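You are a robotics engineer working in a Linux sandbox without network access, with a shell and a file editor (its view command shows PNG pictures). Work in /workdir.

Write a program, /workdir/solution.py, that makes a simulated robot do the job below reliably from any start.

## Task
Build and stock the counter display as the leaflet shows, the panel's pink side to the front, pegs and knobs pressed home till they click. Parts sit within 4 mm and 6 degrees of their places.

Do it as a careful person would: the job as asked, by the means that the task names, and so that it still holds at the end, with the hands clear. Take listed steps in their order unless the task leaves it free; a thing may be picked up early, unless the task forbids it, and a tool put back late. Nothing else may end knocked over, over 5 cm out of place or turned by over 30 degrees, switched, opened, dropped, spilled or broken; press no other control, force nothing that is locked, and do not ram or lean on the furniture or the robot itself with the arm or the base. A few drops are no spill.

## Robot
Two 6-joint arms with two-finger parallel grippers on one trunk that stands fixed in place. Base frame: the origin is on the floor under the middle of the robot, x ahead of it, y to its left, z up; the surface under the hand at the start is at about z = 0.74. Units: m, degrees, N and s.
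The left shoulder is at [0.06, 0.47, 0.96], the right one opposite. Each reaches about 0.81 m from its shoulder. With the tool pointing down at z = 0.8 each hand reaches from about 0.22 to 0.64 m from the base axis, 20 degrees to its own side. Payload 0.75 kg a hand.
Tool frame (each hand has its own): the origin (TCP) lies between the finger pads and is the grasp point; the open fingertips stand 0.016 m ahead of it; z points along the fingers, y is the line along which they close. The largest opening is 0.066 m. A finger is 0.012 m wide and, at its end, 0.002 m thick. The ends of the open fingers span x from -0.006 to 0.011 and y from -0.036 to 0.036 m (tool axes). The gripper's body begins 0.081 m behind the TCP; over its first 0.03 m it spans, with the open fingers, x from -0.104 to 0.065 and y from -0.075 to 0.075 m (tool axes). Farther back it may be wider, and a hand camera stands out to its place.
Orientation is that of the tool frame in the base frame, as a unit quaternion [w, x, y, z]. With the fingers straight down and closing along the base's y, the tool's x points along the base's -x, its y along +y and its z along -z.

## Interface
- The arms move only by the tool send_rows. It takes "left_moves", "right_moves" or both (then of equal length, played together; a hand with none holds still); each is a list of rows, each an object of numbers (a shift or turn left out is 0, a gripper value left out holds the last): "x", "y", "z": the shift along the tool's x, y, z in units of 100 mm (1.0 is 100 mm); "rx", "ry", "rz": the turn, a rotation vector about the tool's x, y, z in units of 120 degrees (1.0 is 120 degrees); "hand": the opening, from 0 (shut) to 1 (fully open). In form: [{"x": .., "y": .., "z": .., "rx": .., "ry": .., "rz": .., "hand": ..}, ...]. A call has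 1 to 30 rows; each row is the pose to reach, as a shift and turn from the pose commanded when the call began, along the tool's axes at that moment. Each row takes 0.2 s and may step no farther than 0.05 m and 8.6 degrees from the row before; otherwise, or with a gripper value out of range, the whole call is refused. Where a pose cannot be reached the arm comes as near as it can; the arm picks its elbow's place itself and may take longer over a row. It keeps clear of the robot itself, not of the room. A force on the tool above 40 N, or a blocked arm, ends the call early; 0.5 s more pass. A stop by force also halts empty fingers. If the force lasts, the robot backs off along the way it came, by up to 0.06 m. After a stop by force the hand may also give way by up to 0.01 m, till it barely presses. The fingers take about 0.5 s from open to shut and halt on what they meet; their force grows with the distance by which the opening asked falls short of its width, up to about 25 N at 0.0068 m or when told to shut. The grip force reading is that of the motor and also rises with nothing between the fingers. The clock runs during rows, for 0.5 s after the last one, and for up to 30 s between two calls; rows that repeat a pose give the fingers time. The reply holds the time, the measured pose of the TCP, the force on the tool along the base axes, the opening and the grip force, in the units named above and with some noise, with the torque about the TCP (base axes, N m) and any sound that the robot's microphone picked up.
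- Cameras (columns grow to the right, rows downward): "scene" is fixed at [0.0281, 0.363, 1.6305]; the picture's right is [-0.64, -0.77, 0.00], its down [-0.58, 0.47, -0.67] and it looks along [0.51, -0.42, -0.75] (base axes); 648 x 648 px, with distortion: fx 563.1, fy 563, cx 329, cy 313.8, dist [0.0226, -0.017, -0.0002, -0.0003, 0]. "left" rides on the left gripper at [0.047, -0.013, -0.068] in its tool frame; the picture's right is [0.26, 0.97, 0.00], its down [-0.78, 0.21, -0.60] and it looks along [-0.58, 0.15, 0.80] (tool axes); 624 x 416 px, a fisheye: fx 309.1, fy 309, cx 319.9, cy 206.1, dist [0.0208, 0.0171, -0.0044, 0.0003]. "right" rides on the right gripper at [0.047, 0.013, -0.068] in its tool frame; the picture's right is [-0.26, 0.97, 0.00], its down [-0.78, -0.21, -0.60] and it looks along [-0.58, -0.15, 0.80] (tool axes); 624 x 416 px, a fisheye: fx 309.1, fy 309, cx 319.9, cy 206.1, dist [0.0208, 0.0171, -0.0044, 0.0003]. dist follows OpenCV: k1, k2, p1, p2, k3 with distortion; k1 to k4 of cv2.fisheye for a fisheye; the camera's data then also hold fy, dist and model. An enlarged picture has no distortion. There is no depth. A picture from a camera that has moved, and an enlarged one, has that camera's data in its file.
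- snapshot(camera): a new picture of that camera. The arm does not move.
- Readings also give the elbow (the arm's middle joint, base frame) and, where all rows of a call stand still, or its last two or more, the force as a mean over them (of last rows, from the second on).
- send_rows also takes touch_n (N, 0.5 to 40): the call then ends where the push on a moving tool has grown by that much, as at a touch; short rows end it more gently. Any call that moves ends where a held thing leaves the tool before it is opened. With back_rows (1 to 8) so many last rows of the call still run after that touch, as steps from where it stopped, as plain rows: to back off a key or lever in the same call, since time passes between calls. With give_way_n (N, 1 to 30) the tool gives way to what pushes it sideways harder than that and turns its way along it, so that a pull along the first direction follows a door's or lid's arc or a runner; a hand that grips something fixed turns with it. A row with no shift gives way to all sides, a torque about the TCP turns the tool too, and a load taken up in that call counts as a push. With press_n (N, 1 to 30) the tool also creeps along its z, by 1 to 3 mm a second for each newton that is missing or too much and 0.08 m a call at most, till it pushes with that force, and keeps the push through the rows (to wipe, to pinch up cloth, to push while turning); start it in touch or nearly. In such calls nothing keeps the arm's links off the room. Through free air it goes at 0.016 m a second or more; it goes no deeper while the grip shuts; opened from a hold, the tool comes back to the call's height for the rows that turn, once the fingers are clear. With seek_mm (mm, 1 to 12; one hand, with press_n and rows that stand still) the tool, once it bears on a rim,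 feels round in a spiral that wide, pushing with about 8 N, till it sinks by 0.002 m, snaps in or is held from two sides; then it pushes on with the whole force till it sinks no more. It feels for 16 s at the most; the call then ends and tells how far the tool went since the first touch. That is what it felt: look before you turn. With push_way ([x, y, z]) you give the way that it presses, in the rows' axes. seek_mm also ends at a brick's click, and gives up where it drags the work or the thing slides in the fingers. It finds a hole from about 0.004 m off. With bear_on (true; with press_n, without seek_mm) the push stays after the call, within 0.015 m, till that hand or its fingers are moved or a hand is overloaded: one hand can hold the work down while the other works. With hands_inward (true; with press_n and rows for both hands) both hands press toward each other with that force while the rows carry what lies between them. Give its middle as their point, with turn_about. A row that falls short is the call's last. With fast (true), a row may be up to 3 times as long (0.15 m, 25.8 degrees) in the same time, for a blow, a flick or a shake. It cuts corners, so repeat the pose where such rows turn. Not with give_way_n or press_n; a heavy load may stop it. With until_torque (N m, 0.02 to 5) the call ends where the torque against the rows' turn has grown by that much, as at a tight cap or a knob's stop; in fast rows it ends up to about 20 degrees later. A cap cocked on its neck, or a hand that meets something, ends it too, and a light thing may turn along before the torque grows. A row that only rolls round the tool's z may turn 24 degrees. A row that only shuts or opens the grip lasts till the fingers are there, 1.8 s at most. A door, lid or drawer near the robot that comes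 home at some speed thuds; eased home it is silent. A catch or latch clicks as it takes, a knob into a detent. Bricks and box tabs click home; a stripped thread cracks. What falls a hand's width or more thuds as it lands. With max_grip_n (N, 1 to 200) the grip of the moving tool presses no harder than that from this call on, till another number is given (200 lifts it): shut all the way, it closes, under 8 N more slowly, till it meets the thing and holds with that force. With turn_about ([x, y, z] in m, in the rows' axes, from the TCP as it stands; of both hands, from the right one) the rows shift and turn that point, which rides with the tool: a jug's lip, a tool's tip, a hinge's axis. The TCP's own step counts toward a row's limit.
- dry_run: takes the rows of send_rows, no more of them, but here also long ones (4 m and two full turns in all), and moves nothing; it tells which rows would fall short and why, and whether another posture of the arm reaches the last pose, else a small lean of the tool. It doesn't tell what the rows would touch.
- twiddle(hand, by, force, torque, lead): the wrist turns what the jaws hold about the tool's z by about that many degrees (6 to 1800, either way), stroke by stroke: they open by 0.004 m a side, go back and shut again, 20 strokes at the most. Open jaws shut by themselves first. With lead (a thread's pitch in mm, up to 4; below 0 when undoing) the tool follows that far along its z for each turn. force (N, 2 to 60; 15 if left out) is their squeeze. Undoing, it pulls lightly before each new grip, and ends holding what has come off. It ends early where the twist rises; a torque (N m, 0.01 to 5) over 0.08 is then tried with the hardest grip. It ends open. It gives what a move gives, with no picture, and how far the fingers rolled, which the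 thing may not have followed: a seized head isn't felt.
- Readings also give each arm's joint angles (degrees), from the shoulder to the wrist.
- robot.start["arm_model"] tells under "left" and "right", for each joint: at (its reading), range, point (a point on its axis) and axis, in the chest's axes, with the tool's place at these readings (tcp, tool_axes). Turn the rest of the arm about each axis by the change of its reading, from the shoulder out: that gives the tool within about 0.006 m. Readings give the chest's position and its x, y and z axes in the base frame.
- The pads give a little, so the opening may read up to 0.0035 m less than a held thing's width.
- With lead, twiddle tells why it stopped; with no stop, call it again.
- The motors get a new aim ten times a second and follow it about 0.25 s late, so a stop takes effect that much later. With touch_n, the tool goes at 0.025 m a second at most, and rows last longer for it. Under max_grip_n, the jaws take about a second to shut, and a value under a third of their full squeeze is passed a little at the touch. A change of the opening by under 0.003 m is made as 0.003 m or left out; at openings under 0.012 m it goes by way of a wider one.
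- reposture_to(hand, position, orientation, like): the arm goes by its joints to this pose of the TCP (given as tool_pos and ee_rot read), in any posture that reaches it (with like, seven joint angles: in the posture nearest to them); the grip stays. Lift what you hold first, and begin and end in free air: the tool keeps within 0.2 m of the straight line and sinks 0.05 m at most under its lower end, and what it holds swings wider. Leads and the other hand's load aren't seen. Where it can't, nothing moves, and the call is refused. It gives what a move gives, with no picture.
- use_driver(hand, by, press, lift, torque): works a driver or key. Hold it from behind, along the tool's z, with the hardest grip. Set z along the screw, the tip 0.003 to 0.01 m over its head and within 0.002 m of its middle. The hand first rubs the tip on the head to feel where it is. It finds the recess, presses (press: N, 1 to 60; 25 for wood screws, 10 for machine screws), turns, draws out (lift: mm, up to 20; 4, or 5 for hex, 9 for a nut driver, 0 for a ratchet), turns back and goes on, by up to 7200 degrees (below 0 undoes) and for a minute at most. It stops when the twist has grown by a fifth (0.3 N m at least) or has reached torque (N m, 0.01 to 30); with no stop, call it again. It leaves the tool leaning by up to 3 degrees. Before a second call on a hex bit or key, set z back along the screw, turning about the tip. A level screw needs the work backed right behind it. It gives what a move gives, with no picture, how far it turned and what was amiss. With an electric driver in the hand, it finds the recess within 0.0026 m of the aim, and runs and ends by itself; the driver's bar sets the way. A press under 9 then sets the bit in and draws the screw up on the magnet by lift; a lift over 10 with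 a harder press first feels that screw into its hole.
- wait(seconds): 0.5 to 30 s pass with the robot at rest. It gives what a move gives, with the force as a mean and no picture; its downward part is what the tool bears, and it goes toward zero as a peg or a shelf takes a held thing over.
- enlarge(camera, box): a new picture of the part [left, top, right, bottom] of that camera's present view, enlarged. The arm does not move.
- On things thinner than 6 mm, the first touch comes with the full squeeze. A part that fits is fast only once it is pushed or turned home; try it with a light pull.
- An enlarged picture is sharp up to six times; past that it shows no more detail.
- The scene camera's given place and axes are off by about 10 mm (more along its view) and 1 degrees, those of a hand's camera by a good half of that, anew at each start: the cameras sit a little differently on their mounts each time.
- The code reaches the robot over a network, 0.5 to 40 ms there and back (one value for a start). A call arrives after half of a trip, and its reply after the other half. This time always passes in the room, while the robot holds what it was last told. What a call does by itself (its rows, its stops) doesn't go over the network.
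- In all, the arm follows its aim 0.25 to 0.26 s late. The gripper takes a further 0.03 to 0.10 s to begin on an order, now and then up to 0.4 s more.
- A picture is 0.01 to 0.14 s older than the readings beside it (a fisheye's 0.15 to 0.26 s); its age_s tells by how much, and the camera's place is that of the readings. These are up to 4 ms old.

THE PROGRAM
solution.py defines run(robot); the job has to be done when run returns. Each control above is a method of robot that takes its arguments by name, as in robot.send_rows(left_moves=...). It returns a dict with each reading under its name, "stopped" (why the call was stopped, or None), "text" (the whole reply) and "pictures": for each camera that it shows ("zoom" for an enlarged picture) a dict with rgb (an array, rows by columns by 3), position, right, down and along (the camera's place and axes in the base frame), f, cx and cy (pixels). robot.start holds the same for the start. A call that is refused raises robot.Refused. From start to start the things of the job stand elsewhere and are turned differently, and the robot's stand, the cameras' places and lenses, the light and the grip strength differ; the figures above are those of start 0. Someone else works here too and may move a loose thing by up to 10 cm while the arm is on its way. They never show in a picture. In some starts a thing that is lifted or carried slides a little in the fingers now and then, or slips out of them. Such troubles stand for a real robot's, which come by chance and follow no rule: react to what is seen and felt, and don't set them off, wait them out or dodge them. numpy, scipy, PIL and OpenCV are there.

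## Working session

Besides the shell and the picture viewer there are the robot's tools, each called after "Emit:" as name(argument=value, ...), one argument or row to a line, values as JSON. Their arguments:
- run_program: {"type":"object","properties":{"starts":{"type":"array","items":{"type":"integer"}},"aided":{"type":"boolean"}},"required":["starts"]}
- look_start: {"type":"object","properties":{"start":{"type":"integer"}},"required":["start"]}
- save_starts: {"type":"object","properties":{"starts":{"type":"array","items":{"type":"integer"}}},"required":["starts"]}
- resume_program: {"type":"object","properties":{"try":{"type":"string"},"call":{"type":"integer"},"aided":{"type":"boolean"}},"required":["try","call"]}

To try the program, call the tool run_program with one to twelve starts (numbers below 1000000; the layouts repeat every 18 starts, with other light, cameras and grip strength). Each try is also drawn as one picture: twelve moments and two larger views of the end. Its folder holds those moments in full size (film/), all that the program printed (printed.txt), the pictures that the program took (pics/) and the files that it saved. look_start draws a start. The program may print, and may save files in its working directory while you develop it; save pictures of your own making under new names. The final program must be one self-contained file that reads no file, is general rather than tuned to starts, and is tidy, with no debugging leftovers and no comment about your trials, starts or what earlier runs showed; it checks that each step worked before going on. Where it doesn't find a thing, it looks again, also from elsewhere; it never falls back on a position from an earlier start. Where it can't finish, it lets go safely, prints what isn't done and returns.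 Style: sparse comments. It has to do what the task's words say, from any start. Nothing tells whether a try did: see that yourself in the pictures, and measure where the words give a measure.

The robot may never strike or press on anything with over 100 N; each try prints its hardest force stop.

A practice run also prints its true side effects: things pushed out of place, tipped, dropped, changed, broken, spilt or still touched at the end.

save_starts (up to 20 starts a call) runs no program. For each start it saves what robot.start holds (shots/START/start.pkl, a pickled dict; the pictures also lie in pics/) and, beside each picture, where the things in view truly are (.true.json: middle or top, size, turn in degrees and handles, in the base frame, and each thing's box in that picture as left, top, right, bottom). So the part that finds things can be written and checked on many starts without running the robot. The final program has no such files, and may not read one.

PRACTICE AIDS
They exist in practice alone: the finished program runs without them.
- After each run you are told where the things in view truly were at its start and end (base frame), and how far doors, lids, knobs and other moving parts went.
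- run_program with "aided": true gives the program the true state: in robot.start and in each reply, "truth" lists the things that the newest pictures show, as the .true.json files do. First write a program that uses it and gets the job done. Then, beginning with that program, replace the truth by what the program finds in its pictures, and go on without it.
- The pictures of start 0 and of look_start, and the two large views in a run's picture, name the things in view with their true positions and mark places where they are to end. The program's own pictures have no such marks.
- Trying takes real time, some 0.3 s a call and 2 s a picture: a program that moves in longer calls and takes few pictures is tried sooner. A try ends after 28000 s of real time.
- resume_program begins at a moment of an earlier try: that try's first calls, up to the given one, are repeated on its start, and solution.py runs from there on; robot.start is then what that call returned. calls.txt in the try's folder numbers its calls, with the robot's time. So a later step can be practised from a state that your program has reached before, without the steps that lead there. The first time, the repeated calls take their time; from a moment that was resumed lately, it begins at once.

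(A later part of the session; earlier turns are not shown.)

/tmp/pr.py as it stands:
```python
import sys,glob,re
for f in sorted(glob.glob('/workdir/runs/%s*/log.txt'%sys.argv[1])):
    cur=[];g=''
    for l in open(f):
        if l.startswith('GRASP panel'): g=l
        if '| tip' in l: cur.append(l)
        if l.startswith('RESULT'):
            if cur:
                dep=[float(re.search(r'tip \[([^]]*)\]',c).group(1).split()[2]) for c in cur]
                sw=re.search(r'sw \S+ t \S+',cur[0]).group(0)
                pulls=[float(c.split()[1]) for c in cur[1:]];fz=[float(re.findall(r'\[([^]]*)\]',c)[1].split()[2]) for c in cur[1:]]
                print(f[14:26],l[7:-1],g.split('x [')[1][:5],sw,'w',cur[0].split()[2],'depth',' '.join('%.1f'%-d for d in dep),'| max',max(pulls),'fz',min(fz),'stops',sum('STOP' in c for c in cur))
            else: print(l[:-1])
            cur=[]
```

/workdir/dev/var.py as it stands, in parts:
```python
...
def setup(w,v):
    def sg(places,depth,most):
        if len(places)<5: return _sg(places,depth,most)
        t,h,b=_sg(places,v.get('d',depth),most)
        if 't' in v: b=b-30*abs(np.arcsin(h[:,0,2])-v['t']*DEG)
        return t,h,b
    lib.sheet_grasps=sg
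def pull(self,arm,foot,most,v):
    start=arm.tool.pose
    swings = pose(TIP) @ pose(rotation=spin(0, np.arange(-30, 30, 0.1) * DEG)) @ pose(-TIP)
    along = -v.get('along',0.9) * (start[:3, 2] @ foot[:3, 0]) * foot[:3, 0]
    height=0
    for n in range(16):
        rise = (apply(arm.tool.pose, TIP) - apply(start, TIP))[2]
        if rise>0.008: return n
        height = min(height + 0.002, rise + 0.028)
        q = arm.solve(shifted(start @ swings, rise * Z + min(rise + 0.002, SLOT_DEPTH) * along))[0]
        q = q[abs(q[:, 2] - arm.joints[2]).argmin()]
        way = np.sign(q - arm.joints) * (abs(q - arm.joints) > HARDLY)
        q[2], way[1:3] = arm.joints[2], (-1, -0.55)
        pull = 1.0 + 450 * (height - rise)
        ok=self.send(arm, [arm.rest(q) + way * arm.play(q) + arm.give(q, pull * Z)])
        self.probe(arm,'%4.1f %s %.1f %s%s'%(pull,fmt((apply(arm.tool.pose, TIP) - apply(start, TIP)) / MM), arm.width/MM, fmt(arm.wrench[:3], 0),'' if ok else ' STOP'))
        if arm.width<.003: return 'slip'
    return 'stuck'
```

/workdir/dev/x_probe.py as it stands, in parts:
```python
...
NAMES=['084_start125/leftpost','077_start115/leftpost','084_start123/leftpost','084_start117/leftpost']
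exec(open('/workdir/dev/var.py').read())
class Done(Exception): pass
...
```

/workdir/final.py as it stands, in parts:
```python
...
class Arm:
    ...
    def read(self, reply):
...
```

Emit:
resume_program(
  try="090_start145",
  call=250,
  aided=true,
)

```text
start 145: the program ran to its end; ended at 584 s after 8 calls; force stops 0; side effects: none; picture: runs/091_start145/film.png
truly, at the start (base frame, m): display base middle [0.576, -0.11, 0.757], turned -88.0 degrees; grooved post middle [0.555, 0.28, 0.854], turned -180.0 degrees; grooved post middle [0.555, 0.21, 0.854], turned -180.0 degrees; pink peg panel middle [0.746, 0.2, 0.81], turned -90.0 degrees; header sign middle [0.695, 0.2, 0.769], turned -90.0 degrees; red hair tie card middle [0.625, -0.442, 0.784], turned -90.0 degrees; yellow hair tie card middle [0.565, -0.358, 0.784], turned -90.0 degrees; blue hair tie card middle [0.625, -0.358, 0.784], turned -90.0 degrees; purple hair tie card middle [0.565, -0.442, 0.784], turned -90.0 degrees; black elastics tub middle [0.281, -0.275, 0.761], turned -179.0 degrees; orange elastics tub middle [0.363, -0.17, 0.761], turned -69.0 degrees; green elastics tub middle [0.403, -0.005, 0.761], turned -31.0 degrees; pink post knob middle [0.475, 0.348, 0.754], turned -40.0 degrees; pink post knob middle [0.522, 0.101, 0.752], turned 23.0 degrees; display peg middle [0.466, -0.331, 0.761], turned -90.0 degrees; display peg middle [0.466, -0.377, 0.761], turned -90.0 degrees
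truly, at the end (base frame, m): display base middle [0.341, 0.006, 0.757], turned -88.0 degrees; grooved post middle [0.385, 0.149, 0.858], turned -88.0 degrees; grooved post middle [0.394, -0.134, 0.858], turned 92.0 degrees; pink peg panel middle [0.729, 0.271, 0.784], turned -61.0 degrees; header sign middle [0.694, 0.2, 0.769], turned -90.0 degrees; red hair tie card middle [0.625, -0.442, 0.784], turned -90.0 degrees; yellow hair tie card middle [0.565, -0.358, 0.784], turned -90.0 degrees; blue hair tie card middle [0.625, -0.358, 0.784], turned -90.0 degrees; purple hair tie card middle [0.565, -0.442, 0.784], turned -90.0 degrees; black elastics tub middle [0.281, -0.275, 0.761], turned -179.0 degrees; orange elastics tub middle [0.342, -0.345, 0.761], turned 146.0 degrees; green elastics tub middle [0.264, -0.383, 0.761], turned 84.0 degrees; pink post knob middle [0.475, 0.348, 0.754], turned -40.0 degrees; pink post knob middle [0.38, 0.252, 0.752], turned -145.0 degrees; display peg middle [0.466, -0.331, 0.761], turned -90.0 degrees; display peg middle [0.466, -0.377, 0.761], turned -90.0 degrees
t: 577.2
left_tool_pos: [0.701, 0.235, 1.0088]
left_ee_rot: [0.361, 0.644, 0.674, -0.024]
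left_wrist_force: [5.2, -1.6, 6.1]
left_torque: [0.2, 0.3, -0.08]
left_grip_width: 0.0
left_grasp_force: 17.5
left_joint angles: [13.9, 51.3, 0.0, 28.2, 24.3, 65.3, -76.8]
left_elbow: [0.323, 0.4049, 1.1011]
right_tool_pos: [0.2727, -0.4603, 1.0695]
right_ee_rot: [0.048, -0.023, 0.998, -0.026]
right_wrist_force: [-0.4, -0.2, 0.5]
right_torque: [-0.02, -0.05, 0.0]
right_grip_width: 0.066
right_grasp_force: 0.0
right_joint angles: [5.8, -31.3, 0.0, 117.3, -3.3, 88.8, 3.0]
right_elbow: [-0.0441, -0.4812, 1.2469]
left joints allow a turn about the tool's z of: [90.0, -250.0]
chest position: [-0.0001, 0.0, 0.9601]
chest axes: [[1.0, 0.0, 0.0], [0.0, 1.0, 0.0], [0.0, 0.0, 1.0]]
stopped in row 6 (left hand): the held thing left the tool; the commanded pose is now the measured one
[{'name': 'pink peg panel', 'centre': [0.712, 0.27, 0.792], 'size': [0.273, 0.132, 0.005], 'yaw': -57.0, 'tilt': 16, 'foot_top_z': [0.753, 0.831]}]
[{'name': 'pink peg panel', 'centre': [0.722, 0.27, 0.787], 'size': [0.273, 0.132, 0.005], 'yaw': -59.0, 'tilt': 20, 'foot_top_z': [0.74, 0.833]}]
0.0 [0.701, 0.235, 1.0068] None
[{'centre': [0.729, 0.271, 0.784], 'yaw': -61.0, 'tilt': 20, 'foot_top_z': [0.74, 0.829]}]
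0.0 [0.7014, 0.2349, 1.0059] None
[{'centre': [0.729, 0.271, 0.784], 'yaw': -61.0, 'tilt': 20, 'foot_top_z': [0.74, 0.829]}]
0.0 [0.7013, 0.2351, 1.0053] None
[{'centre': [0.729, 0.271, 0.784], 'yaw': -61.0, 'tilt': 20, 'foot_top_z': [0.74, 0.829]}]
```

Emit:
resume_program(
  try="090_start145",
  call=249,
  aided=true,
)

```text
start 145: the program ran to its end; ended at 582 s after 8 calls; force stops 0; side effects: show panel is still touched; picture: runs/092_start145/film.png
truly, at the start (base frame, m): display base middle [0.576, -0.11, 0.757], turned -88.0 degrees; grooved post middle [0.555, 0.28, 0.854], turned -180.0 degrees; grooved post middle [0.555, 0.21, 0.854], turned -180.0 degrees; pink peg panel middle [0.746, 0.2, 0.81], turned -90.0 degrees; header sign middle [0.695, 0.2, 0.769], turned -90.0 degrees; red hair tie card middle [0.625, -0.442, 0.784], turned -90.0 degrees; yellow hair tie card middle [0.565, -0.358, 0.784], turned -90.0 degrees; blue hair tie card middle [0.625, -0.358, 0.784], turned -90.0 degrees; purple hair tie card middle [0.565, -0.442, 0.784], turned -90.0 degrees; black elastics tub middle [0.281, -0.275, 0.761], turned -179.0 degrees; orange elastics tub middle [0.363, -0.17, 0.761], turned -69.0 degrees; green elastics tub middle [0.403, -0.005, 0.761], turned -31.0 degrees; pink post knob middle [0.475, 0.348, 0.754], turned -40.0 degrees; pink post knob middle [0.522, 0.101, 0.752], turned 23.0 degrees; display peg middle [0.466, -0.331, 0.761], turned -90.0 degrees; display peg middle [0.466, -0.377, 0.761], turned -90.0 degrees
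truly, at the end (base frame, m): display base middle [0.341, 0.006, 0.757], turned -88.0 degrees; grooved post middle [0.385, 0.149, 0.858], turned -88.0 degrees; grooved post middle [0.394, -0.134, 0.858], turned 92.0 degrees; pink peg panel middle [0.755, 0.207, 0.865], turned -82.0 degrees; header sign middle [0.695, 0.2, 0.769], turned -90.0 degrees; red hair tie card middle [0.625, -0.442, 0.784], turned -90.0 degrees; yellow hair tie card middle [0.565, -0.358, 0.784], turned -90.0 degrees; blue hair tie card middle [0.625, -0.358, 0.784], turned -90.0 degrees; purple hair tie card middle [0.565, -0.442, 0.784], turned -90.0 degrees; black elastics tub middle [0.281, -0.275, 0.761], turned -179.0 degrees; orange elastics tub middle [0.342, -0.345, 0.761], turned 146.0 degrees; green elastics tub middle [0.264, -0.383, 0.761], turned 84.0 degrees; pink post knob middle [0.475, 0.348, 0.754], turned -40.0 degrees; pink post knob middle [0.38, 0.252, 0.752], turned -145.0 degrees; display peg middle [0.466, -0.331, 0.761], turned -90.0 degrees; display peg middle [0.466, -0.377, 0.761], turned -90.0 degrees
t: 575.6
left_tool_pos: [0.7185, 0.2325, 0.9335]
left_ee_rot: [0.352, 0.642, 0.681, -0.027]
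left_wrist_force: [-3.4, 0.9, -9.5]
left_torque: [-0.19, -0.24, 0.15]
left_grip_width: 0.0043
left_grasp_force: 33.3
left_joint angles: [13.8, 58.6, 0.0, 28.1, 25.1, 59.8, -79.0]
left_elbow: [0.339, 0.4009, 1.0661]
right_tool_pos: [0.2727, -0.4603, 1.0695]
right_ee_rot: [0.048, -0.023, 0.998, -0.026]
right_wrist_force: [-0.4, -0.1, 0.4]
right_torque: [-0.02, -0.06, 0.0]
right_grip_width: 0.066
right_grasp_force: 0.0
right_joint angles: [5.8, -31.3, 0.0, 117.3, -3.3, 88.8, 3.0]
right_elbow: [-0.0441, -0.4812, 1.2469]
left joints allow a turn about the tool's z of: [90.0, -250.0]
chest position: [-0.0001, 0.0, 0.9601]
chest axes: [[1.0, 0.0, 0.0], [0.0, 1.0, 0.0], [0.0, 0.0, 1.0]]
[{'name': 'pink peg panel', 'centre': [0.754, 0.208, 0.86], 'size': [0.273, 0.132, 0.005], 'yaw': -82.0, 'tilt': 115, 'foot_top_z': [0.796, 0.923]}]
[{'name': 'pink peg panel', 'centre': [0.754, 0.208, 0.86], 'size': [0.273, 0.132, 0.005], 'yaw': -82.0, 'tilt': 116, 'foot_top_z': [0.796, 0.924]}]
0.0043 [0.7185, 0.2321, 0.9355] None
[{'centre': [0.754, 0.207, 0.862], 'yaw': -82.0, 'tilt': 116, 'foot_top_z': [0.798, 0.926]}]
0.0043 [0.7188, 0.2318, 0.937] None
[{'centre': [0.755, 0.207, 0.864], 'yaw': -82.0, 'tilt': 116, 'foot_top_z': [0.8, 0.927]}]
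0.0043 [0.7189, 0.2318, 0.9384] None
[{'centre': [0.755, 0.207, 0.865], 'yaw': -82.0, 'tilt': 116, 'foot_top_z': [0.802, 0.928]}]
```

```bash
cd /workdir; ./py - <<'E'
import cv2,numpy as np,glob
d=sorted(glob.glob('/workdir/runs/092*'))[0]
a=cv2.imread(d+'/my_left.png');b=cv2.imread(d+'/my_scene.png')
a=cv2.resize(a,None,fx=648/416,fy=648/416)
cv2.imwrite('/tmp/a.png',np.hstack([a,b]))
E
```

```text
(no output)
```

View /tmp/a.png

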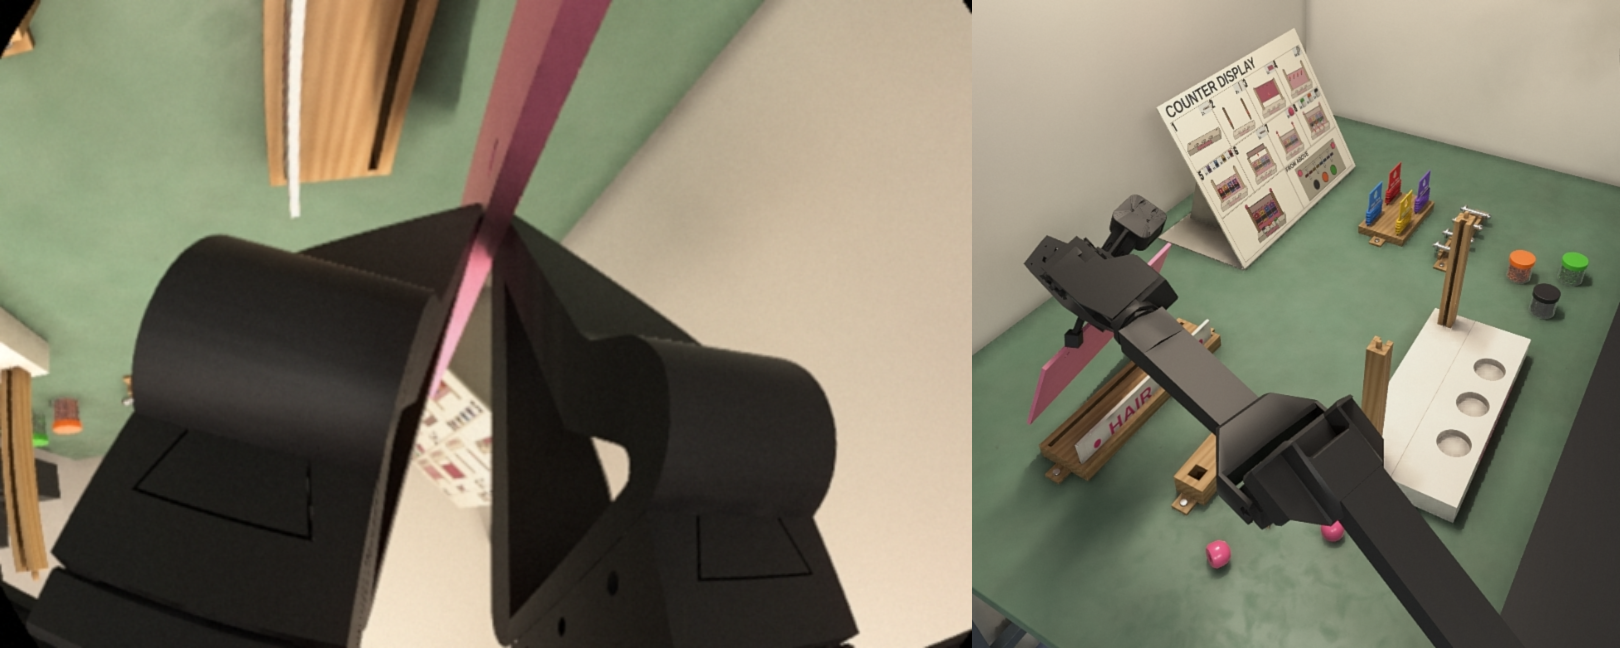

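```bash
cd /workdir; cat > solution.py <<'E'
import numpy as np
from scipy.spatial.transform import Rotation as R
def run(robot):
    r=robot.start
    def show(r):
        s=robot.snapshot(camera='left')
        q=r['left_ee_rot'];M=R.from_quat(q[1:]+q[:1]).as_matrix();tip=np.array(r['left_tool_pos'])+M@[.0037,0,.016]
        print(r['t'],r['left_grip_width'],tip.round(4),r.get('stopped'),[[b for a,b in t.items() if a in('centre','yaw','tilt','foot_top_z')] for t in s.get('truth',[]) if 'panel' in t['name']]);return M
    M=show(r)
    for k in range(12):
        d=M.T@np.array([-.002,0,.010])*10
        r=robot.send_rows(left_moves=[dict(x=d[0]*f,y=d[1]*f,z=d[2]*f) for f in (.25,.5,.75,1)]);M=show(r)
        if r['left_grip_width']<.001: break
E
```

```text
(no output)
```

Emit:
resume_program(
  try="090_start145",
  call=249,
  aided=true,
)

```text
start 145: the program ran to its end; ended at 580 s after 7 calls; force stops 0; side effects: none; picture: runs/093_start145/film.png
truly, at the start (base frame, m): display base middle [0.576, -0.11, 0.757], turned -88.0 degrees; grooved post middle [0.555, 0.28, 0.854], turned -180.0 degrees; grooved post middle [0.555, 0.21, 0.854], turned -180.0 degrees; pink peg panel middle [0.746, 0.2, 0.81], turned -90.0 degrees; header sign middle [0.695, 0.2, 0.769], turned -90.0 degrees; red hair tie card middle [0.625, -0.442, 0.784], turned -90.0 degrees; yellow hair tie card middle [0.565, -0.358, 0.784], turned -90.0 degrees; blue hair tie card middle [0.625, -0.358, 0.784], turned -90.0 degrees; purple hair tie card middle [0.565, -0.442, 0.784], turned -90.0 degrees; black elastics tub middle [0.281, -0.275, 0.761], turned -179.0 degrees; orange elastics tub middle [0.363, -0.17, 0.761], turned -69.0 degrees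; green elastics tub middle [0.403, -0.005, 0.761], turned -31.0 degrees; pink post knob middle [0.475, 0.348, 0.754], turned -40.0 degrees; pink post knob middle [0.522, 0.101, 0.752], turned 23.0 degrees; display peg middle [0.466, -0.331, 0.761], turned -90.0 degrees; display peg middle [0.466, -0.377, 0.761], turned -90.0 degrees
truly, at the end (base frame, m): display base middle [0.341, 0.006, 0.757], turned -88.0 degrees; grooved post middle [0.385, 0.149, 0.858], turned -88.0 degrees; grooved post middle [0.394, -0.134, 0.858], turned 92.0 degrees; pink peg panel middle [0.638, 0.233, 0.77], turned -90.0 degrees; header sign middle [0.696, 0.2, 0.769], turned -90.0 degrees; red hair tie card middle [0.625, -0.442, 0.784], turned -90.0 degrees; yellow hair tie card middle [0.565, -0.358, 0.784], turned -90.0 degrees; blue hair tie card middle [0.625, -0.358, 0.784], turned -90.0 degrees; purple hair tie card middle [0.565, -0.442, 0.784], turned -90.0 degrees; black elastics tub middle [0.281, -0.275, 0.761], turned -179.0 degrees; orange elastics tub middle [0.342, -0.345, 0.761], turned 146.0 degrees; green elastics tub middle [0.264, -0.383, 0.761], turned 84.0 degrees; pink post knob middle [0.475, 0.348, 0.754], turned -40.0 degrees; pink post knob middle [0.38, 0.252, 0.752], turned -145.0 degrees; display peg middle [0.466, -0.331, 0.761], turned -90.0 degrees; display peg middle [0.466, -0.377, 0.761], turned -90.0 degrees
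575.6 0.0043 [0.7259 0.2278 0.9196] None [[[0.754, 0.208, 0.86], -82.0, 115, [0.796, 0.923]]]
577.0 0.0043 [0.7247 0.2269 0.9345] None [[[0.753, 0.207, 0.875], -82.0, 116, [0.812, 0.938]]]
578.3 0.0043 [0.7219 0.2275 0.9395] None [[[0.751, 0.208, 0.88], -82.0, 116, [0.817, 0.944]]]
580.2 0.0 [0.7207 0.2269 0.9555] stopped in row 4 (left hand): the held thing left the tool; the commanded pose is now the measured one [[[0.638, 0.233, 0.77], -90.0, 155, [0.74, 0.8]]]
```

```bash
cd /workdir; cp final.py solution.py; cat > /tmp/sl.py <<'E'
import glob,re,collections
n=0;full=0
for f in sorted(glob.glob('/workdir/runs/0[5-8]*_start*/log.txt')):
    L=open(f).read().splitlines();n+=1;step='';g='';since=0;pos0=None
    if any(l.startswith('STEP panel') for l in L) and any(l.startswith('STEP finding') for l in L): full+=1
    for i,l in enumerate(L):
        if l.startswith('STEP'): step=l.split()[1]
        if l.startswith('GRASP') and 'brace' not in l: g=' '.join(l.split('[')[0].split()[1:]);since=0
        if l.startswith('#'): since+=1
        if 'left the tool' in l:
            prev=[x for x in L[max(0,i-6):i] if x.startswith('  >')]
            print(f[14:26],step,'|',g,since,l.split('F[')[0].split('}')[-1],(prev or [''])[-1][:28])
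print(n,full)
E
python3 /tmp/sl.py
```

```text
050_start7/l panel | panel left 58  [0.7452, 0.2193, 0.9257]    > pull 9.4 1.9 [-6.8 5.5 1
070_start51/ panel | panel left 15  [0.7415, 0.2041, 0.8857]    > at panel [-2.2 0.9 -2.1]
070_start62/ panel | panel left 16  [0.7439, 0.2036, 0.8878]    > at panel [-2.3 1.0 -0.5]
071_start53/ panel | panel left 34  [0.7293, 0.2117, 0.9255]    > pull 11.0 7.8 [-16.8 2.1
071_start54/ panel | panel left 30  [0.7366, 0.2013, 0.92]    > pull 13.5 3.4 [-8.9 -2.3
071_start58/ blacktub | black tub right 10  [0.3472, -0.5332, 0.8185]    > lift 0 [1.1 0.5 14.3]
071_start67/ panel | panel left 18  [0.7358, 0.2122, 0.9034]    > pull 3.8 2.0 [-2.9 1.0 1
071_start67/ header | header left 17  [0.7007, 0.2169, 0.8204]    > pull 2.3 0.0 [-1.1 -0.3 
071_start70/ panel | panel left 36  [0.3872, 0.0278, 1.007]    > seen panel aside [0.4 1.
071_start72/ blacktub | black tub left 14  [0.2841, 0.1359, 0.917]    > lift 0 [-2.0 2.2 43.6]
071_start72/ greentub | green tub right 16  [0.2813, -0.2703, 0.8721]    > lift 0 [2.1 -0.3 46.6]
076_start95/ header | header left 16  [0.6927, 0.2438, 0.8219]    > pull -1.1 0.0 [-2.2 4.9 
077_start115 panel | panel left 37  [0.7414, 0.2152, 0.9362]    > pull 13.3 3.8 [-7.9 -2.4
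078_start104 p | panel left 8  [0.7343, 0.2077, 0.8756]    > soft 19 0.0124
078_start104 p | panel left 9  [0.7342, 0.2077, 0.8756]    > pull 1.9 0.0 [1.6 0.3 11
078_start106 p | panel left 15  [0.7374, 0.2657, 0.8876]    > pull 2.5 0.0 [0.1 0.2 2.
078_start106 p | panel left 9  [0.741, 0.258, 0.883]    > pull 1.9 0.0 [0.4 -0.6 4
078_start108 p | panel left 12  [0.7398, 0.2237, 0.88]    > pull 2.4 0.0 [0.4 0.2 2.
078_start108 p | panel left 13  [0.74, 0.2237, 0.88]    > pull 2.6 0.0 [2.1 2.6 15
078_start108 p | panel left 12  [0.7367, 0.2268, 0.8797]    > pull 3.1 0.0 [0.2 -0.3 6
078_start112 p | panel left 10  [0.7356, 0.222, 0.8859]    > pull 1.9 0.0 [1.2 -0.9 1
078_start112 p | panel left 17  [0.7421, 0.2239, 0.888]    > soft 14 0.012
078_start112 p | panel left 18  [0.7419, 0.2237, 0.8884]    > pull 1.9 0.0 [1.6 1.5 12
078_start115 p | panel left 8  [0.7462, 0.2326, 0.8937]    > soft 14 0.013
078_start115 p | panel left 9  [0.7462, 0.2324, 0.8945]    > pull 1.9 0.0 [2.3 -0.1 1
078_start115 p | panel left 11  [0.7474, 0.2316, 0.8907]    > at panel [-0.5 -0.6 -0.9
078_start98/ p | panel left 16  [0.7455, 0.2296, 0.89]    > soft 19 0.0109
078_start98/ p | panel left 11  [0.7469, 0.2304, 0.8855]    > soft 19 0.0114
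079_start104 p | panel left 8  [0.7335, 0.2076, 0.8778]    > true [[[0.745, 0.2, 0.81
079_start108 p | panel left 10  [0.2698, -0.4498, 1.0705]    > true [[[0.754, 0.2, 0.81
080_start103 p | panel left 20  [0.2709, -0.4504, 1.0712]    > pull 6.7 -1.4 [5.5 -2.3 
080_start103 p | panel left 13  [0.7527, 0.2335, 0.8899]    > at panel [-0.1 0.3 -0.1]
080_start103 p | panel left 6  [0.7533, 0.2338, 0.8896]    > at panel [-0.3 -0.8 -0.5
080_start103 p | panel left 7  [0.7526, 0.2344, 0.8883]    > at panel [-0.7 -0.1 -0.2
080_start104 p | panel left 10  [0.7356, 0.2086, 0.881]    > pull 2.4 0.0 [-1.0 -0.4 
080_start104 p | panel left 16  [0.7291, 0.2254, 0.8897]    > pull 4.4 2.8 [-8.2 -1.0 
080_start104 p | panel left 6  [0.7463, 0.2184, 0.8775]    > at panel [-0.6 0.5 0.8][
080_start104 p | panel left 8  [0.7347, 0.2173, 0.8698]    > at panel [-0.4 -0.0 -0.1
080_start106 p | panel left 14  [0.7364, 0.2571, 0.8835]    > pull 1.0 0.0 [-1.0 -0.3 
080_start112 p | panel left 11  [0.73, 0.2351, 0.8898]    > pull 1.7 0.0 [0.4 0.0 9.
081_start103 p | panel left 8  [0.27, -0.45, 1.0703]    > pull 1.9 0.0 [1.5 -0.4 1
081_start103 p | panel left 7  [0.7484, 0.2299, 0.8863]    > at panel [-0.2 0.4 0.0][
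081_start104 p | panel left 9  [0.7315, 0.2168, 0.8715]    > at panel [-0.9 0.4 -0.5]
081_start104 p | panel left 7  [0.7439, 0.2153, 0.8786]    > at panel [0.0 -0.5 0.2][
081_start104 p | panel left 7  [0.744, 0.2154, 0.8791]    > at panel [-0.6 0.1 0.3][
081_start104 p | panel left 7  [0.744, 0.2138, 0.8794]    > at panel [0.5 0.6 0.1][-
081_start106 p | panel left 12  [0.7459, 0.2628, 0.881]    > at panel [1.3 -0.0 -0.3]
081_start106 p | panel left 13  [0.738, 0.2649, 0.8886]    > pull 5.6 0.0 [2.2 -1.1 1
081_start107 p | panel left 9  [0.2713, -0.45, 1.0703]    > pull 1.9 0.0 [2.0 -0.1 1
081_start107 p | panel left 7  [0.7465, 0.2281, 0.8865]    > at panel [-0.6 0.7 -0.3]
081_start107 p | panel left 8  [0.7461, 0.2291, 0.8833]    > at panel [-0.1 -0.3 -0.2
081_start107 p | panel left 8  [0.7387, 0.2188, 0.8822]    > at panel [0.0 -0.2 -0.1]
081_start112 p | panel left 6  [0.7445, 0.224, 0.8903]    > at panel [-0.2 0.1 -0.2]
081_start112 p | panel left 7  [0.7455, 0.2155, 0.8879]    > at panel [-0.7 -0.5 0.0]
081_start112 p | panel left 8  [0.7335, 0.2155, 0.8805]    > at panel [-0.3 0.2 0.4][
081_start112 p | panel left 9  [0.7336, 0.2156, 0.8811]    > at panel [-0.6 0.2 1.1][
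081_start112 p | panel left 8  [0.7454, 0.2136, 0.8882]    > at panel [0.4 -0.3 -0.3]
081_start112 p | panel left 7  [0.7444, 0.2133, 0.8841]    > at panel [0.1 0.3 -0.2][
081_start115 p | panel left 14  [0.2709, -0.4496, 1.0706]    > pull 1.9 0.0 [1.8 -0.0 1
081_start115 p | panel left 9  [0.7421, 0.2342, 0.8986]    > at panel [0.4 -0.6 0.3][
081_start115 p | panel left 7  [0.7498, 0.2367, 0.8888]    > at panel [0.2 -0.1 -0.3]
081_start95/ p | panel left 11  [0.7381, 0.2321, 0.8973]    > pull 2.6 0.0 [-0.6 0.2 2
081_start95/ p | panel left 11  [0.7464, 0.23, 0.89]    > at panel [0.4 -0.6 -0.6]
081_start95/ p | panel left 9  [0.7383, 0.2315, 0.879]    > at panel [-0.3 0.4 1.2][
081_start95/ p | panel left 9  [0.7353, 0.2307, 0.8793]    > at panel [0.2 -0.1 -0.1]
081_start95/ p | panel left 8  [0.7354, 0.2299, 0.8806]    > at panel [-0.8 0.6 -0.4]
082_start104 p | panel left 14  [0.7366, 0.2095, 0.8881]    > pull 2.7 0.2 [-2.3 -1.0 
082_start104 p | panel left 15  [0.2716, -0.4454, 1.0762]    > pull 3.6 0.3 [3.8 1.9 24
082_start104 p | panel left 6  [0.7526, 0.3078, 0.86]    > at panel [-1.2 0.4 0.5][
082_start104 p | panel left 17  [0.7347, 0.2101, 0.891]    > pull 4.5 3.3 [-8.7 -2.2 
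082_start106 p | panel left 17  [0.7396, 0.2698, 0.8971]    > pull 6.4 1.7 [-4.4 -1.6 
082_start107 p | panel left 16  [0.7343, 0.237, 0.9001]    > pull 4.7 3.7 [-7.7 0.9 9
082_start108 p | panel left 21  [0.746, 0.2273, 0.8968]    > pull 8.3 0.0 [-3.3 -1.5 
082_start108 p | panel left 16  [0.7407, 0.2254, 0.8864]    > pull 7.2 0.0 [-0.2 -2.0 
082_start115 p | panel left 16  [0.7455, 0.2307, 0.9053]    > pull 7.6 0.0 [-0.5 -2.1 
082_start115 p | panel left 20  [0.7452, 0.2306, 0.8996]    > pull 7.3 0.0 [3.2 -1.2 1
083_start115 p | panel left 25  [0.7411, 0.2192, 0.918]    > pull 6.6 3.8 [-11.6 -1.4
084_start117 panel | panel left 21  [0.737, 0.2047, 0.9025]    > pull 4.5 3.6 [-7.9 2.9 9
084_start117 panel | panel left 8  [0.7552, 0.3202, 0.8656]    > at panel [-1.0 0.1 0.5][
084_start122 orangetub | orange tub right 14  [0.609, -0.1494, 0.9243]    > lift 0 [-0.2 0.5 43.5]
084_start123 panel | panel left 33  [0.7337, 0.2068, 0.9278]    > pull 13.6 4.1 [-5.8 3.2 
084_start125 panel | panel left 23  [0.7339, 0.2128, 0.9153]    > pull 8.8 0.4 [-3.1 -2.6 
084_start125 panel | panel left 20  [0.7333, 0.2092, 0.9077]    > pull 6.5 4.6 [-9.9 -0.6 
084_start125 panel | panel left 18  [0.7369, 0.2081, 0.9124]    > pull 5.3 3.5 [-9.5 -2.7 
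084_start125 panel | panel left 25  [0.7373, 0.2112, 0.9103]    > pull 7.3 3.4 [-7.4 0.1 9
084_start125 panel | panel left 20  [0.731, 0.2126, 0.9114]    > pull 5.8 4.3 [-8.7 1.4 2
084_start125 panel | panel left 19  [0.7378, 0.2067, 0.9064]    > pull 5.8 2.6 [-4.4 0.4 4
086_start125  | panel left 30  [0.7368, 0.2081, 0.8754]    >  5.4 [-1.0 0.5 11.0] 10.
086_start125  | panel left 26  [0.7389, 0.2044, 0.8827]    >  3.6 [-3.2 -1.2 12.4] 9.
086_start125  | panel left 31  [0.7356, 0.2028, 0.8837]    >  6.3 [-1.3 -1.5 16.7] 10
086_start125  | panel left 25  [0.7373, 0.2022, 0.8796]    >  3.3 [-2.3 -1.3 13.0] 10
086_start125  | panel left 28  [0.7423, 0.2076, 0.9034]  
087_start125  | panel left 38  [0.7435, 0.2127, 0.9148]    >  8.1 [-1.2 0.5 13.5] 10.
087_start125  | panel left 27  [0.7408, 0.2073, 0.8761]    >  6.7 [-1.3 -3.3 11.7] 10
089_start134 panel | panel left 27  [0.7423, 0.2269, 0.9144]    > pull 8.5 3.5 [-7.8 -3.3 
089_start134 panel | panel left 18  [0.7455, 0.2259, 0.9043]    > pull 7.3 0.9 [-1.1 -0.8 
184 99
```

```bash
cd /workdir; grep "CHECKPOINT leftpost" runs/089_start134/log.txt; sed -i '1s/.*/VARIANTS=[dict(s=2),dict(s=4),dict(s=4),dict(s=2)]*2+[dict(s=6),dict(s=6)]/; s/height = min(height + 0.002, rise + 0.028)/height = min(height + v["s"]*MM, rise + 0.028)/; s/^    height=0$/    height=0.001/; s/if rise>0.008: return n/if rise>0.007: return n/' dev/var.py
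python3 - <<'E'
p='/workdir/dev/var.py';s=open(p).read()
a=s.index('_sg=lib');b=s.index('def pull')
open(p,'w').write(s[:a]+'def setup(w,v): pass\n'+s[b:])
E
sed -i "s#^NAMES=.*#NAMES=['089_start134/leftpost','084_start125/leftpost']#" dev/x_probe.py; cp dev/x_probe.py solution.py; cat dev/var.py | head -8
```

```text
CHECKPOINT leftpost 302
VARIANTS=[dict(s=2),dict(s=4),dict(s=4),dict(s=2)]*2+[dict(s=6),dict(s=6)]
def setup(w,v): pass
def pull(self,arm,foot,most,v):
    start=arm.tool.pose
    swings = pose(TIP) @ pose(rotation=spin(0, np.arange(-30, 30, 0.1) * DEG)) @ pose(-TIP)
    along = -v.get('along',0.9) * (start[:3, 2] @ foot[:3, 0]) * foot[:3, 0]
    height=0.001
    for n in range(16):
```

Emit:
resume_program(
  try="089_start134",
  call=302,
  aided=true,
)

```text
start 134: the program ran to its end; ended at 997 s after 295 calls; force stops 5, the hardest at 40 N; side effects: none; picture: runs/094_start134/film.png
truly, at the start (base frame, m): display base middle [0.581, -0.136, 0.757], turned -88.0 degrees; grooved post middle [0.555, 0.28, 0.854], turned -180.0 degrees; grooved post middle [0.555, 0.21, 0.854], turned -180.0 degrees; pink peg panel middle [0.746, 0.2, 0.81], turned -90.0 degrees; header sign middle [0.695, 0.2, 0.769], turned -90.0 degrees; red hair tie card middle [0.625, -0.442, 0.784], turned -90.0 degrees; yellow hair tie card middle [0.565, -0.358, 0.784], turned -90.0 degrees; blue hair tie card middle [0.625, -0.358, 0.784], turned -90.0 degrees; purple hair tie card middle [0.565, -0.442, 0.784], turned -90.0 degrees; black elastics tub middle [0.612, 0.084, 0.761], turned -1.0 degrees; orange elastics tub middle [0.452, -0.024, 0.761], turned -113.0 degrees; green elastics tub middle [0.398, 0.326, 0.761], turned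 -108.0 degrees; pink post knob middle [0.45, 0.242, 0.76], turned -169.0 degrees; pink post knob middle [0.455, 0.185, 0.76], turned -163.0 degrees; display peg middle [0.466, -0.331, 0.761], turned -90.0 degrees; display peg middle [0.466, -0.377, 0.761], turned -90.0 degrees
truly, at the end (base frame, m): display base middle [0.332, 0.014, 0.757], turned -87.0 degrees; grooved post middle [0.371, 0.158, 0.858], turned -86.0 degrees; grooved post middle [0.388, -0.125, 0.858], turned 93.0 degrees; pink peg panel middle [0.743, 0.198, 0.81], turned -90.0 degrees; header sign middle [0.695, 0.2, 0.769], turned -90.0 degrees; red hair tie card middle [0.625, -0.442, 0.784], turned -90.0 degrees; yellow hair tie card middle [0.565, -0.358, 0.784], turned -90.0 degrees; blue hair tie card middle [0.625, -0.358, 0.784], turned -90.0 degrees; purple hair tie card middle [0.565, -0.442, 0.784], turned -90.0 degrees; black elastics tub middle [0.333, 0.263, 0.761], turned 71.0 degrees; orange elastics tub middle [0.279, -0.277, 0.761], turned 43.0 degrees; green elastics tub middle [0.398, 0.326, 0.761], turned -108.0 degrees; pink post knob middle [0.308, 0.363, 0.754], turned -119.0 degrees; pink post knob middle [0.455, 0.185, 0.76], turned -163.0 degrees; display peg middle [0.466, -0.331, 0.761], turned -90.0 degrees; display peg middle [0.466, -0.377, 0.761], turned -90.0 degrees
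```

```bash
cd /workdir; python3 /tmp/pr.py 094
```

```text
094_start134 {'s': 2} 9 -0.88 sw 34.6 t 27.3 w 12.8 depth 9.7 9.4 9.2 9.0 9.0 8.9 8.8 8.6 8.5 8.5 | max 6.4 fz -12.0 stops 0
094_start134 {'s': 4} 7 -0.88 sw 34.5 t 25.6 w 12.8 depth 9.9 9.5 9.2 9.0 8.8 8.7 8.4 8.3 | max 11.0 fz -14.0 stops 0
094_start134 {'s': 4} 6 -0.88 sw 34.2 t 24.9 w 13.1 depth 10.8 9.5 9.0 9.0 8.6 8.2 8.2 | max 9.5 fz -13.0 stops 1
094_start134 {'s': 2} 9 -0.88 sw 34.4 t 25.0 w 13.1 depth 10.7 9.8 9.2 9.0 8.7 8.6 8.5 8.4 8.2 8.2 | max 6.8 fz -10.0 stops 1
094_start134 {'s': 2} 9 -0.88 sw 33.4 t 24.2 w 12.8 depth 10.9 10.1 9.5 9.3 9.0 8.9 8.8 8.6 8.6 8.3 | max 6.6 fz -11.0 stops 0
094_start134 {'s': 4} 6 -0.88 sw 33.1 t 24.4 w 13.4 depth 12.2 11.1 9.5 9.2 8.8 8.5 8.0 | max 9.3 fz -13.0 stops 1
094_start134 {'s': 4} 7 -0.88 sw 34.1 t 25.7 w 12.5 depth 9.6 9.1 8.9 8.7 8.5 8.4 8.3 8.2 | max 11.4 fz -15.0 stops 0
094_start134 {'s': 2} 8 -0.88 sw 33.9 t 26.1 w 13.4 depth 11.1 10.7 9.5 9.2 8.9 8.8 8.7 8.5 8.4 | max 5.6 fz -10.0 stops 1
094_start134 {'s': 6} 5 -0.88 sw 33.5 t 25.1 w 13.1 depth 11.6 10.1 9.1 9.0 8.8 8.4 | max 13.1 fz -15.0 stops 0
094_start134 {'s': 6} 4 -0.88 sw 34.1 t 25.7 w 12.5 depth 10.1 9.4 8.8 8.7 8.6 | max 9.3 fz -14.0 stops 0
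```

```bash
cd /workdir; cat > /tmp/seq.py <<'E'
import glob,re,sys
for f in sorted(glob.glob('/workdir/runs/%s_start*/log.txt'%sys.argv[1])):
    L=open(f).read().splitlines();cur=None
    for i,l in enumerate(L):
        if l.startswith('GRASP'):
            if cur: print(f[23:26],' '.join(cur))
            cur=[] if l.startswith('GRASP '+sys.argv[2]) else None
        elif cur is not None and '> pull' in l:
            p=l.split();d=[float(x) for x in re.findall(r'\[([^]]*)\]',l)[0].split()];w=float(l.split(']')[1].split()[0])
            if d[2]<24 or w==0: cur.append('%.0f/%.0f/%.0f%s%s'%(float(p[2]),float(p[3]),d[2],'s'*('stopped' in L[i-1]),' POP'*(w==0)))
    if cur: print(f[23:26],' '.join(cur))
E
python3 /tmp/seq.py 089 panel; echo; python3 /tmp/seq.py 084 panel; grep -h "| tip\|^RESULT" runs/094_start134/log.txt | sed 's/  > //; s/| tip \[[^]]*\]//; s/sw [^|]*|//' | cut -c1-110 | head -40
```

```text
128 2/0/3 2/0/4 2/0/7 2/3/8 2/4/11 2/6/12 2/7/12 2/8/18
129 2/0/1 3/0/3 3/0/8 2/3/8 2/3/7 3/3/12 2/6/11 3/6/11 4/6/12 5/7/7s 8/6/17 4/10/18
130 2/0/3 2/0/3 3/0/7 2/2/6 3/2/17 -1/6/12 2/8/12 2/8/12 3/8/20
131 2/0/3 2/0/4 2/0/3 4/0/10 1/4/9 3/4/8 4/4/9 4/4/9 5/4/18 4/8/18s 7/11/17
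132 2/0/2 2/0/5 2/1/9 1/4/6 3/4/15 -0/8/13 1/8/14 2/9/15 2/10/16 2/11/18
133 2/0/1 3/0/4 2/0/5 3/1/5 4/1/8 3/4/10 3/5/11 4/6/11 4/6/14 4/8/16 3/11/21
134 2/0/0 3/0/2 3/0/2 4/0/2 5/0/3 5/0/5 6/1/5 6/0/5s 7/0/4s 8/0/6 9/2/8 8/4/8 10/2/41s POP
134 2/0/1 3/0/1 4/0/3 4/0/5 4/1/5 5/1/5 6/0/4s 7/0/5 7/1/5 8/0/32s POP
134 2/0/-0 3/0/0 4/0/3 4/0/4 4/0/4 5/0/7 5/2/10 4/4/12 4/6/14 4/9/17
135 2/0/0 3/0/1 4/0/1 4/0/0s 6/0/6 4/1/7 4/3/9 4/4/10 5/5/10 6/4/14 5/8/14 5/10/20
136 2/0/0 3/0/2 3/0/3 4/0/2s 5/0/7 4/2/8 4/3/14 2/7/11 4/7/22 2/10/21s
137 2/0/0 3/0/2 3/0/1s 5/0/9 2/4/6 4/4/10 3/5/12 3/7/11 4/7/11 5/7/11 6/6/20 5/10/21
138 2/0/3 2/0/6 2/1/5 3/1/8 2/3/7 3/3/12 2/7/11 3/7/11 4/7/14 4/9/15 4/10/24
139 2/0/0 3/0/0 4/0/1 4/0/3 5/0/2s 6/0/2 7/0/6 6/2/10 5/5/11 5/6/14 5/8/18

116 2/0/1 2/0/1 3/0/2 4/0/2 4/0/4 5/0/4 5/0/5 6/1/6 6/2/7 7/1/10 6/4/9 8/4/11 8/6/11 8/5/13 9/7/13 9/8/13 10/7/14 10/9/16s 12/11/16 14/10/19s
117 2/0/1 2/0/1 3/0/1s 4/0/2 5/0/2 6/0/5 5/1/5 6/0/10 4/4/9 6/3/25s POP
117 2/0/3 2/0/5 1/1/5 2/1/9 1/4/6 4/4/8 4/4/8 4/4/9 5/4/11 5/6/12s 5/7/13 6/8/13 6/7/17s
118 2/0/0 3/0/0s 4/0/16 -2/4/10 1/5/15 -1/9/14 0/10/15 0/11/21 1/11/19
119 2/0/10 -2/4/7 0/4/17 -3/7/14 -1/9/13 -0/9/13 0/9/14 1/10/14 2/10/14 3/10/16s 5/11/20
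120 2/0/2 2/0/9 -0/4/6 2/4/10 1/5/14 -0/8/11 2/8/21
121 2/0/1 2/0/2 3/0/5 2/1/6 3/2/6 4/2/7 4/3/8 4/3/10 4/5/16 2/9/16
122 2/0/3 1/0/3 2/0/4 3/0/4 4/0/5 4/1/8 3/4/13 2/7/14 2/9/14 3/10/15 3/11/24
123 2/0/0 3/0/0 4/0/2 4/0/2 4/0/2 5/0/3 6/0/4 7/0/4 7/0/5 8/0/5 9/0/5 9/0/7 10/2/7 10/1/10 10/5/9 11/4/9 12/3/13 11/6/12s 12/5/9s 14/4/14 12/8/55s POP
123 2/0/-0 3/0/3 2/0/2 4/0/4 4/0/5 4/0/5 5/1/7 5/2/10 5/5/18
124 2/0/-0 3/0/4 2/0/9 1/4/8 2/4/10 1/6/12 2/7/11 3/7/14 2/9/12 3/9/14 4/10/14 4/10/16
125 2/0/0 3/0/3 2/0/3 3/0/3 4/0/4s 4/0/0s 7/0/2 7/0/3 8/0/4 8/0/6 8/1/6 9/0/9 9/4/33s POP
125 2/0/0 3/0/0 4/0/1 4/0/2s 4/0/1 6/0/4 6/0/4s 6/0/6 6/1/8 6/3/9 6/5/9 7/4/27s POP
125 2/0/0 3/0/2 3/0/2 4/0/4 4/0/4 4/0/7 4/2/7 5/3/8 5/4/9 6/2/30s POP
125 2/0/4 1/0/4 2/0/5 2/1/6 3/2/6 4/2/5s 5/2/5 6/1/6s 6/0/8 6/3/9s 7/4/9 7/3/10 8/2/33s POP
125 2/0/3 2/0/4 2/0/4 3/0/6 3/1/6 4/2/6 4/2/7s 5/3/7 6/2/10 5/5/11 6/4/22 4/8/30s POP
125 2/0/0 3/0/0 4/0/1 4/0/1s 5/0/6 4/1/6 4/2/5 6/1/7 6/3/5s 8/2/25s POP
126 2/0/1 2/0/4 2/0/7 2/2/3 4/2/5 4/2/10 -2/8/23
127 2/0/7 -0/2/6 1/2/14 -2/6/10 0/6/11 1/7/15 -0/10/13 1/10/16 3/11/18 5/11/18
shut 12.8   [1 0 0] -90.0 92 [0 0]
 2.4 [-0.8 -0.0 0.1] 12.5 [20 -6 -7]   [1 0 0] -90.0 93 [0 0]
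 3.2 [-0.7 -1.1 1.2] 12.2 [17 -5 -7]   [1 -1 1] -90.0 93 [0 2]
 3.6 [-0.6 -1.2 1.7] 12.5 [16 -4 -8]   [1 -1 1] -90.0 93 [0 2]
 4.3 [-0.4 -1.1 2.2] 12.5 [6 -2 -10]   [1 -1 2] -90.0 92 [1 3]
 5.0 [-0.8 -0.8 2.5] 12.5 [34 -9 -8]   [1 -1 2] -90.0 92 [1 3]
 5.7 [-0.4 -1.2 3.1] 12.2 [14 -4 -10]   [1 -1 2] -90.0 93 [1 4]
 6.4 [-0.6 -2.3 5.9] 12.2 [-0 -1 -12]   [1 -1 5] -90.0 93 [2 7]
 6.0 [-1.0 -2.4 7.0] 12.2 [22 -7 -10]   [1 -1 6] -90.0 93 [3 8]
 6.4 [-1.4 -2.5 7.4] 12.2 [3 -3 -12]   [1 -1 6] -90.0 93 [3 9]
RESULT {'s': 2} 9
shut 12.8   [0 -2 0] -90.0 93 [0 0]
 3.2 [-0.7 -0.3 -0.2] 12.5 [12 -5 -9]   [0 -2 0] -90.0 94 [0 0]
 5.1 [-0.5 -0.4 0.9] 12.5 [4 -2 -11]   [0 -3 1] -90.0 94 [0 1]
 6.4 [0.1 -0.6 2.3] 12.5 [4 -1 -12]   [0 -3 2] -90.0 93 [1 3]
 7.6 [-0.5 -0.8 3.2] 12.2 [18 -6 -11]   [0 -3 3] -90.0 93 [2 4]
 9.0 [-0.3 -1.3 4.4] 12.2 [17 -6 -13]   [0 -3 4] -90.0 93 [2 5]
10.3 [0.3 -1.4 6.7] 12.2 [15 -6 -14]   [0 -3 6] -90.0 93 [4 8]
11.0 [-0.2 -1.7 9.0] 12.2 [15 -6 -14]   [0 -3 8] -90.0 93 [5 11]
RESULT {'s': 4} 7
shut 13.1   [1 -2 0] -90.0 93 [0 0]
 3.2 [-0.9 -0.8 1.6] 12.5 [32 -9 -6]   [0 -3 1] -90.0 93 [0 2]
 4.3 [-1.4 -0.9 2.1] 12.2 [0 0 0] STOP   [0 -3 1] -90.0 93 [0 2]
 5.9 [-0.4 -0.3 1.1] 12.2 [9 -3 -9]   [1 -2 1] -90.0 93 [0 1]
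 8.2 [1.7 -0.6 5.9] 12.5 [1 -1 -12]   [1 -2 4] -90.0 92 [3 6]
 7.8 [0.1 -0.3 6.1] 12.2 [14 -6 -12]   [1 -2 5] -90.0 93 [3 6]
 9.5 [0.2 -0.9 8.0] 12.2 [8 -2 -13]   [1 -2 6] -90.0 93 [4 8]
RESULT {'s': 4} 6
shut 13.1   [0 -2 0] -90.0 94 [0 0]
 2.4 [-0.2 -0.2 1.2] 12.5 [21 -6 -8]   [0 -2 0] -90.0 93 [0 1]
 2.7 [-0.5 -0.4 1.4] 12.2 [-2 0 -10]   [0 -3 1] -90.0 94 [0 1]
 3.5 [-1.1 -0.5 1.7] 12.2 [5 -4 -10]   [-1 -3 1] -90.0 94 [0 2]
 4.3 [-0.3 -1.6 5.3] 12.2 [27 -8 -7]   [0 -3 4] -90.0 93 [1 6]
 3.6 [-0.4 -1.7 5.5] 12.2 [25 -8 -9]   [0 -3 4] -90.0 93 [2 6]
 4.4 [-2.1 -1.7 4.4] 11.8 [12 -3 3] STOP   [-1 -3 2] -90.0 94 [0 5]
 5.8 [-0.4 -2.1 5.2] 12.2 [7 -3 -8]   [0 -3 3] -90.0 93 [0 6]
 6.3 [0.0 -2.0 6.1] 12.2 [19 -8 -10]   [0 -3 4] -90.0 93 [1 7]
 6.8 [-0.3 -1.6 7.5] 12.2 [16 -6 -10]   [0 -3 5] -90.0 94 [2 9]
RESULT {'s': 2} 9
shut 12.8   [0 -2 0] -90.0 94 [0 0]
```

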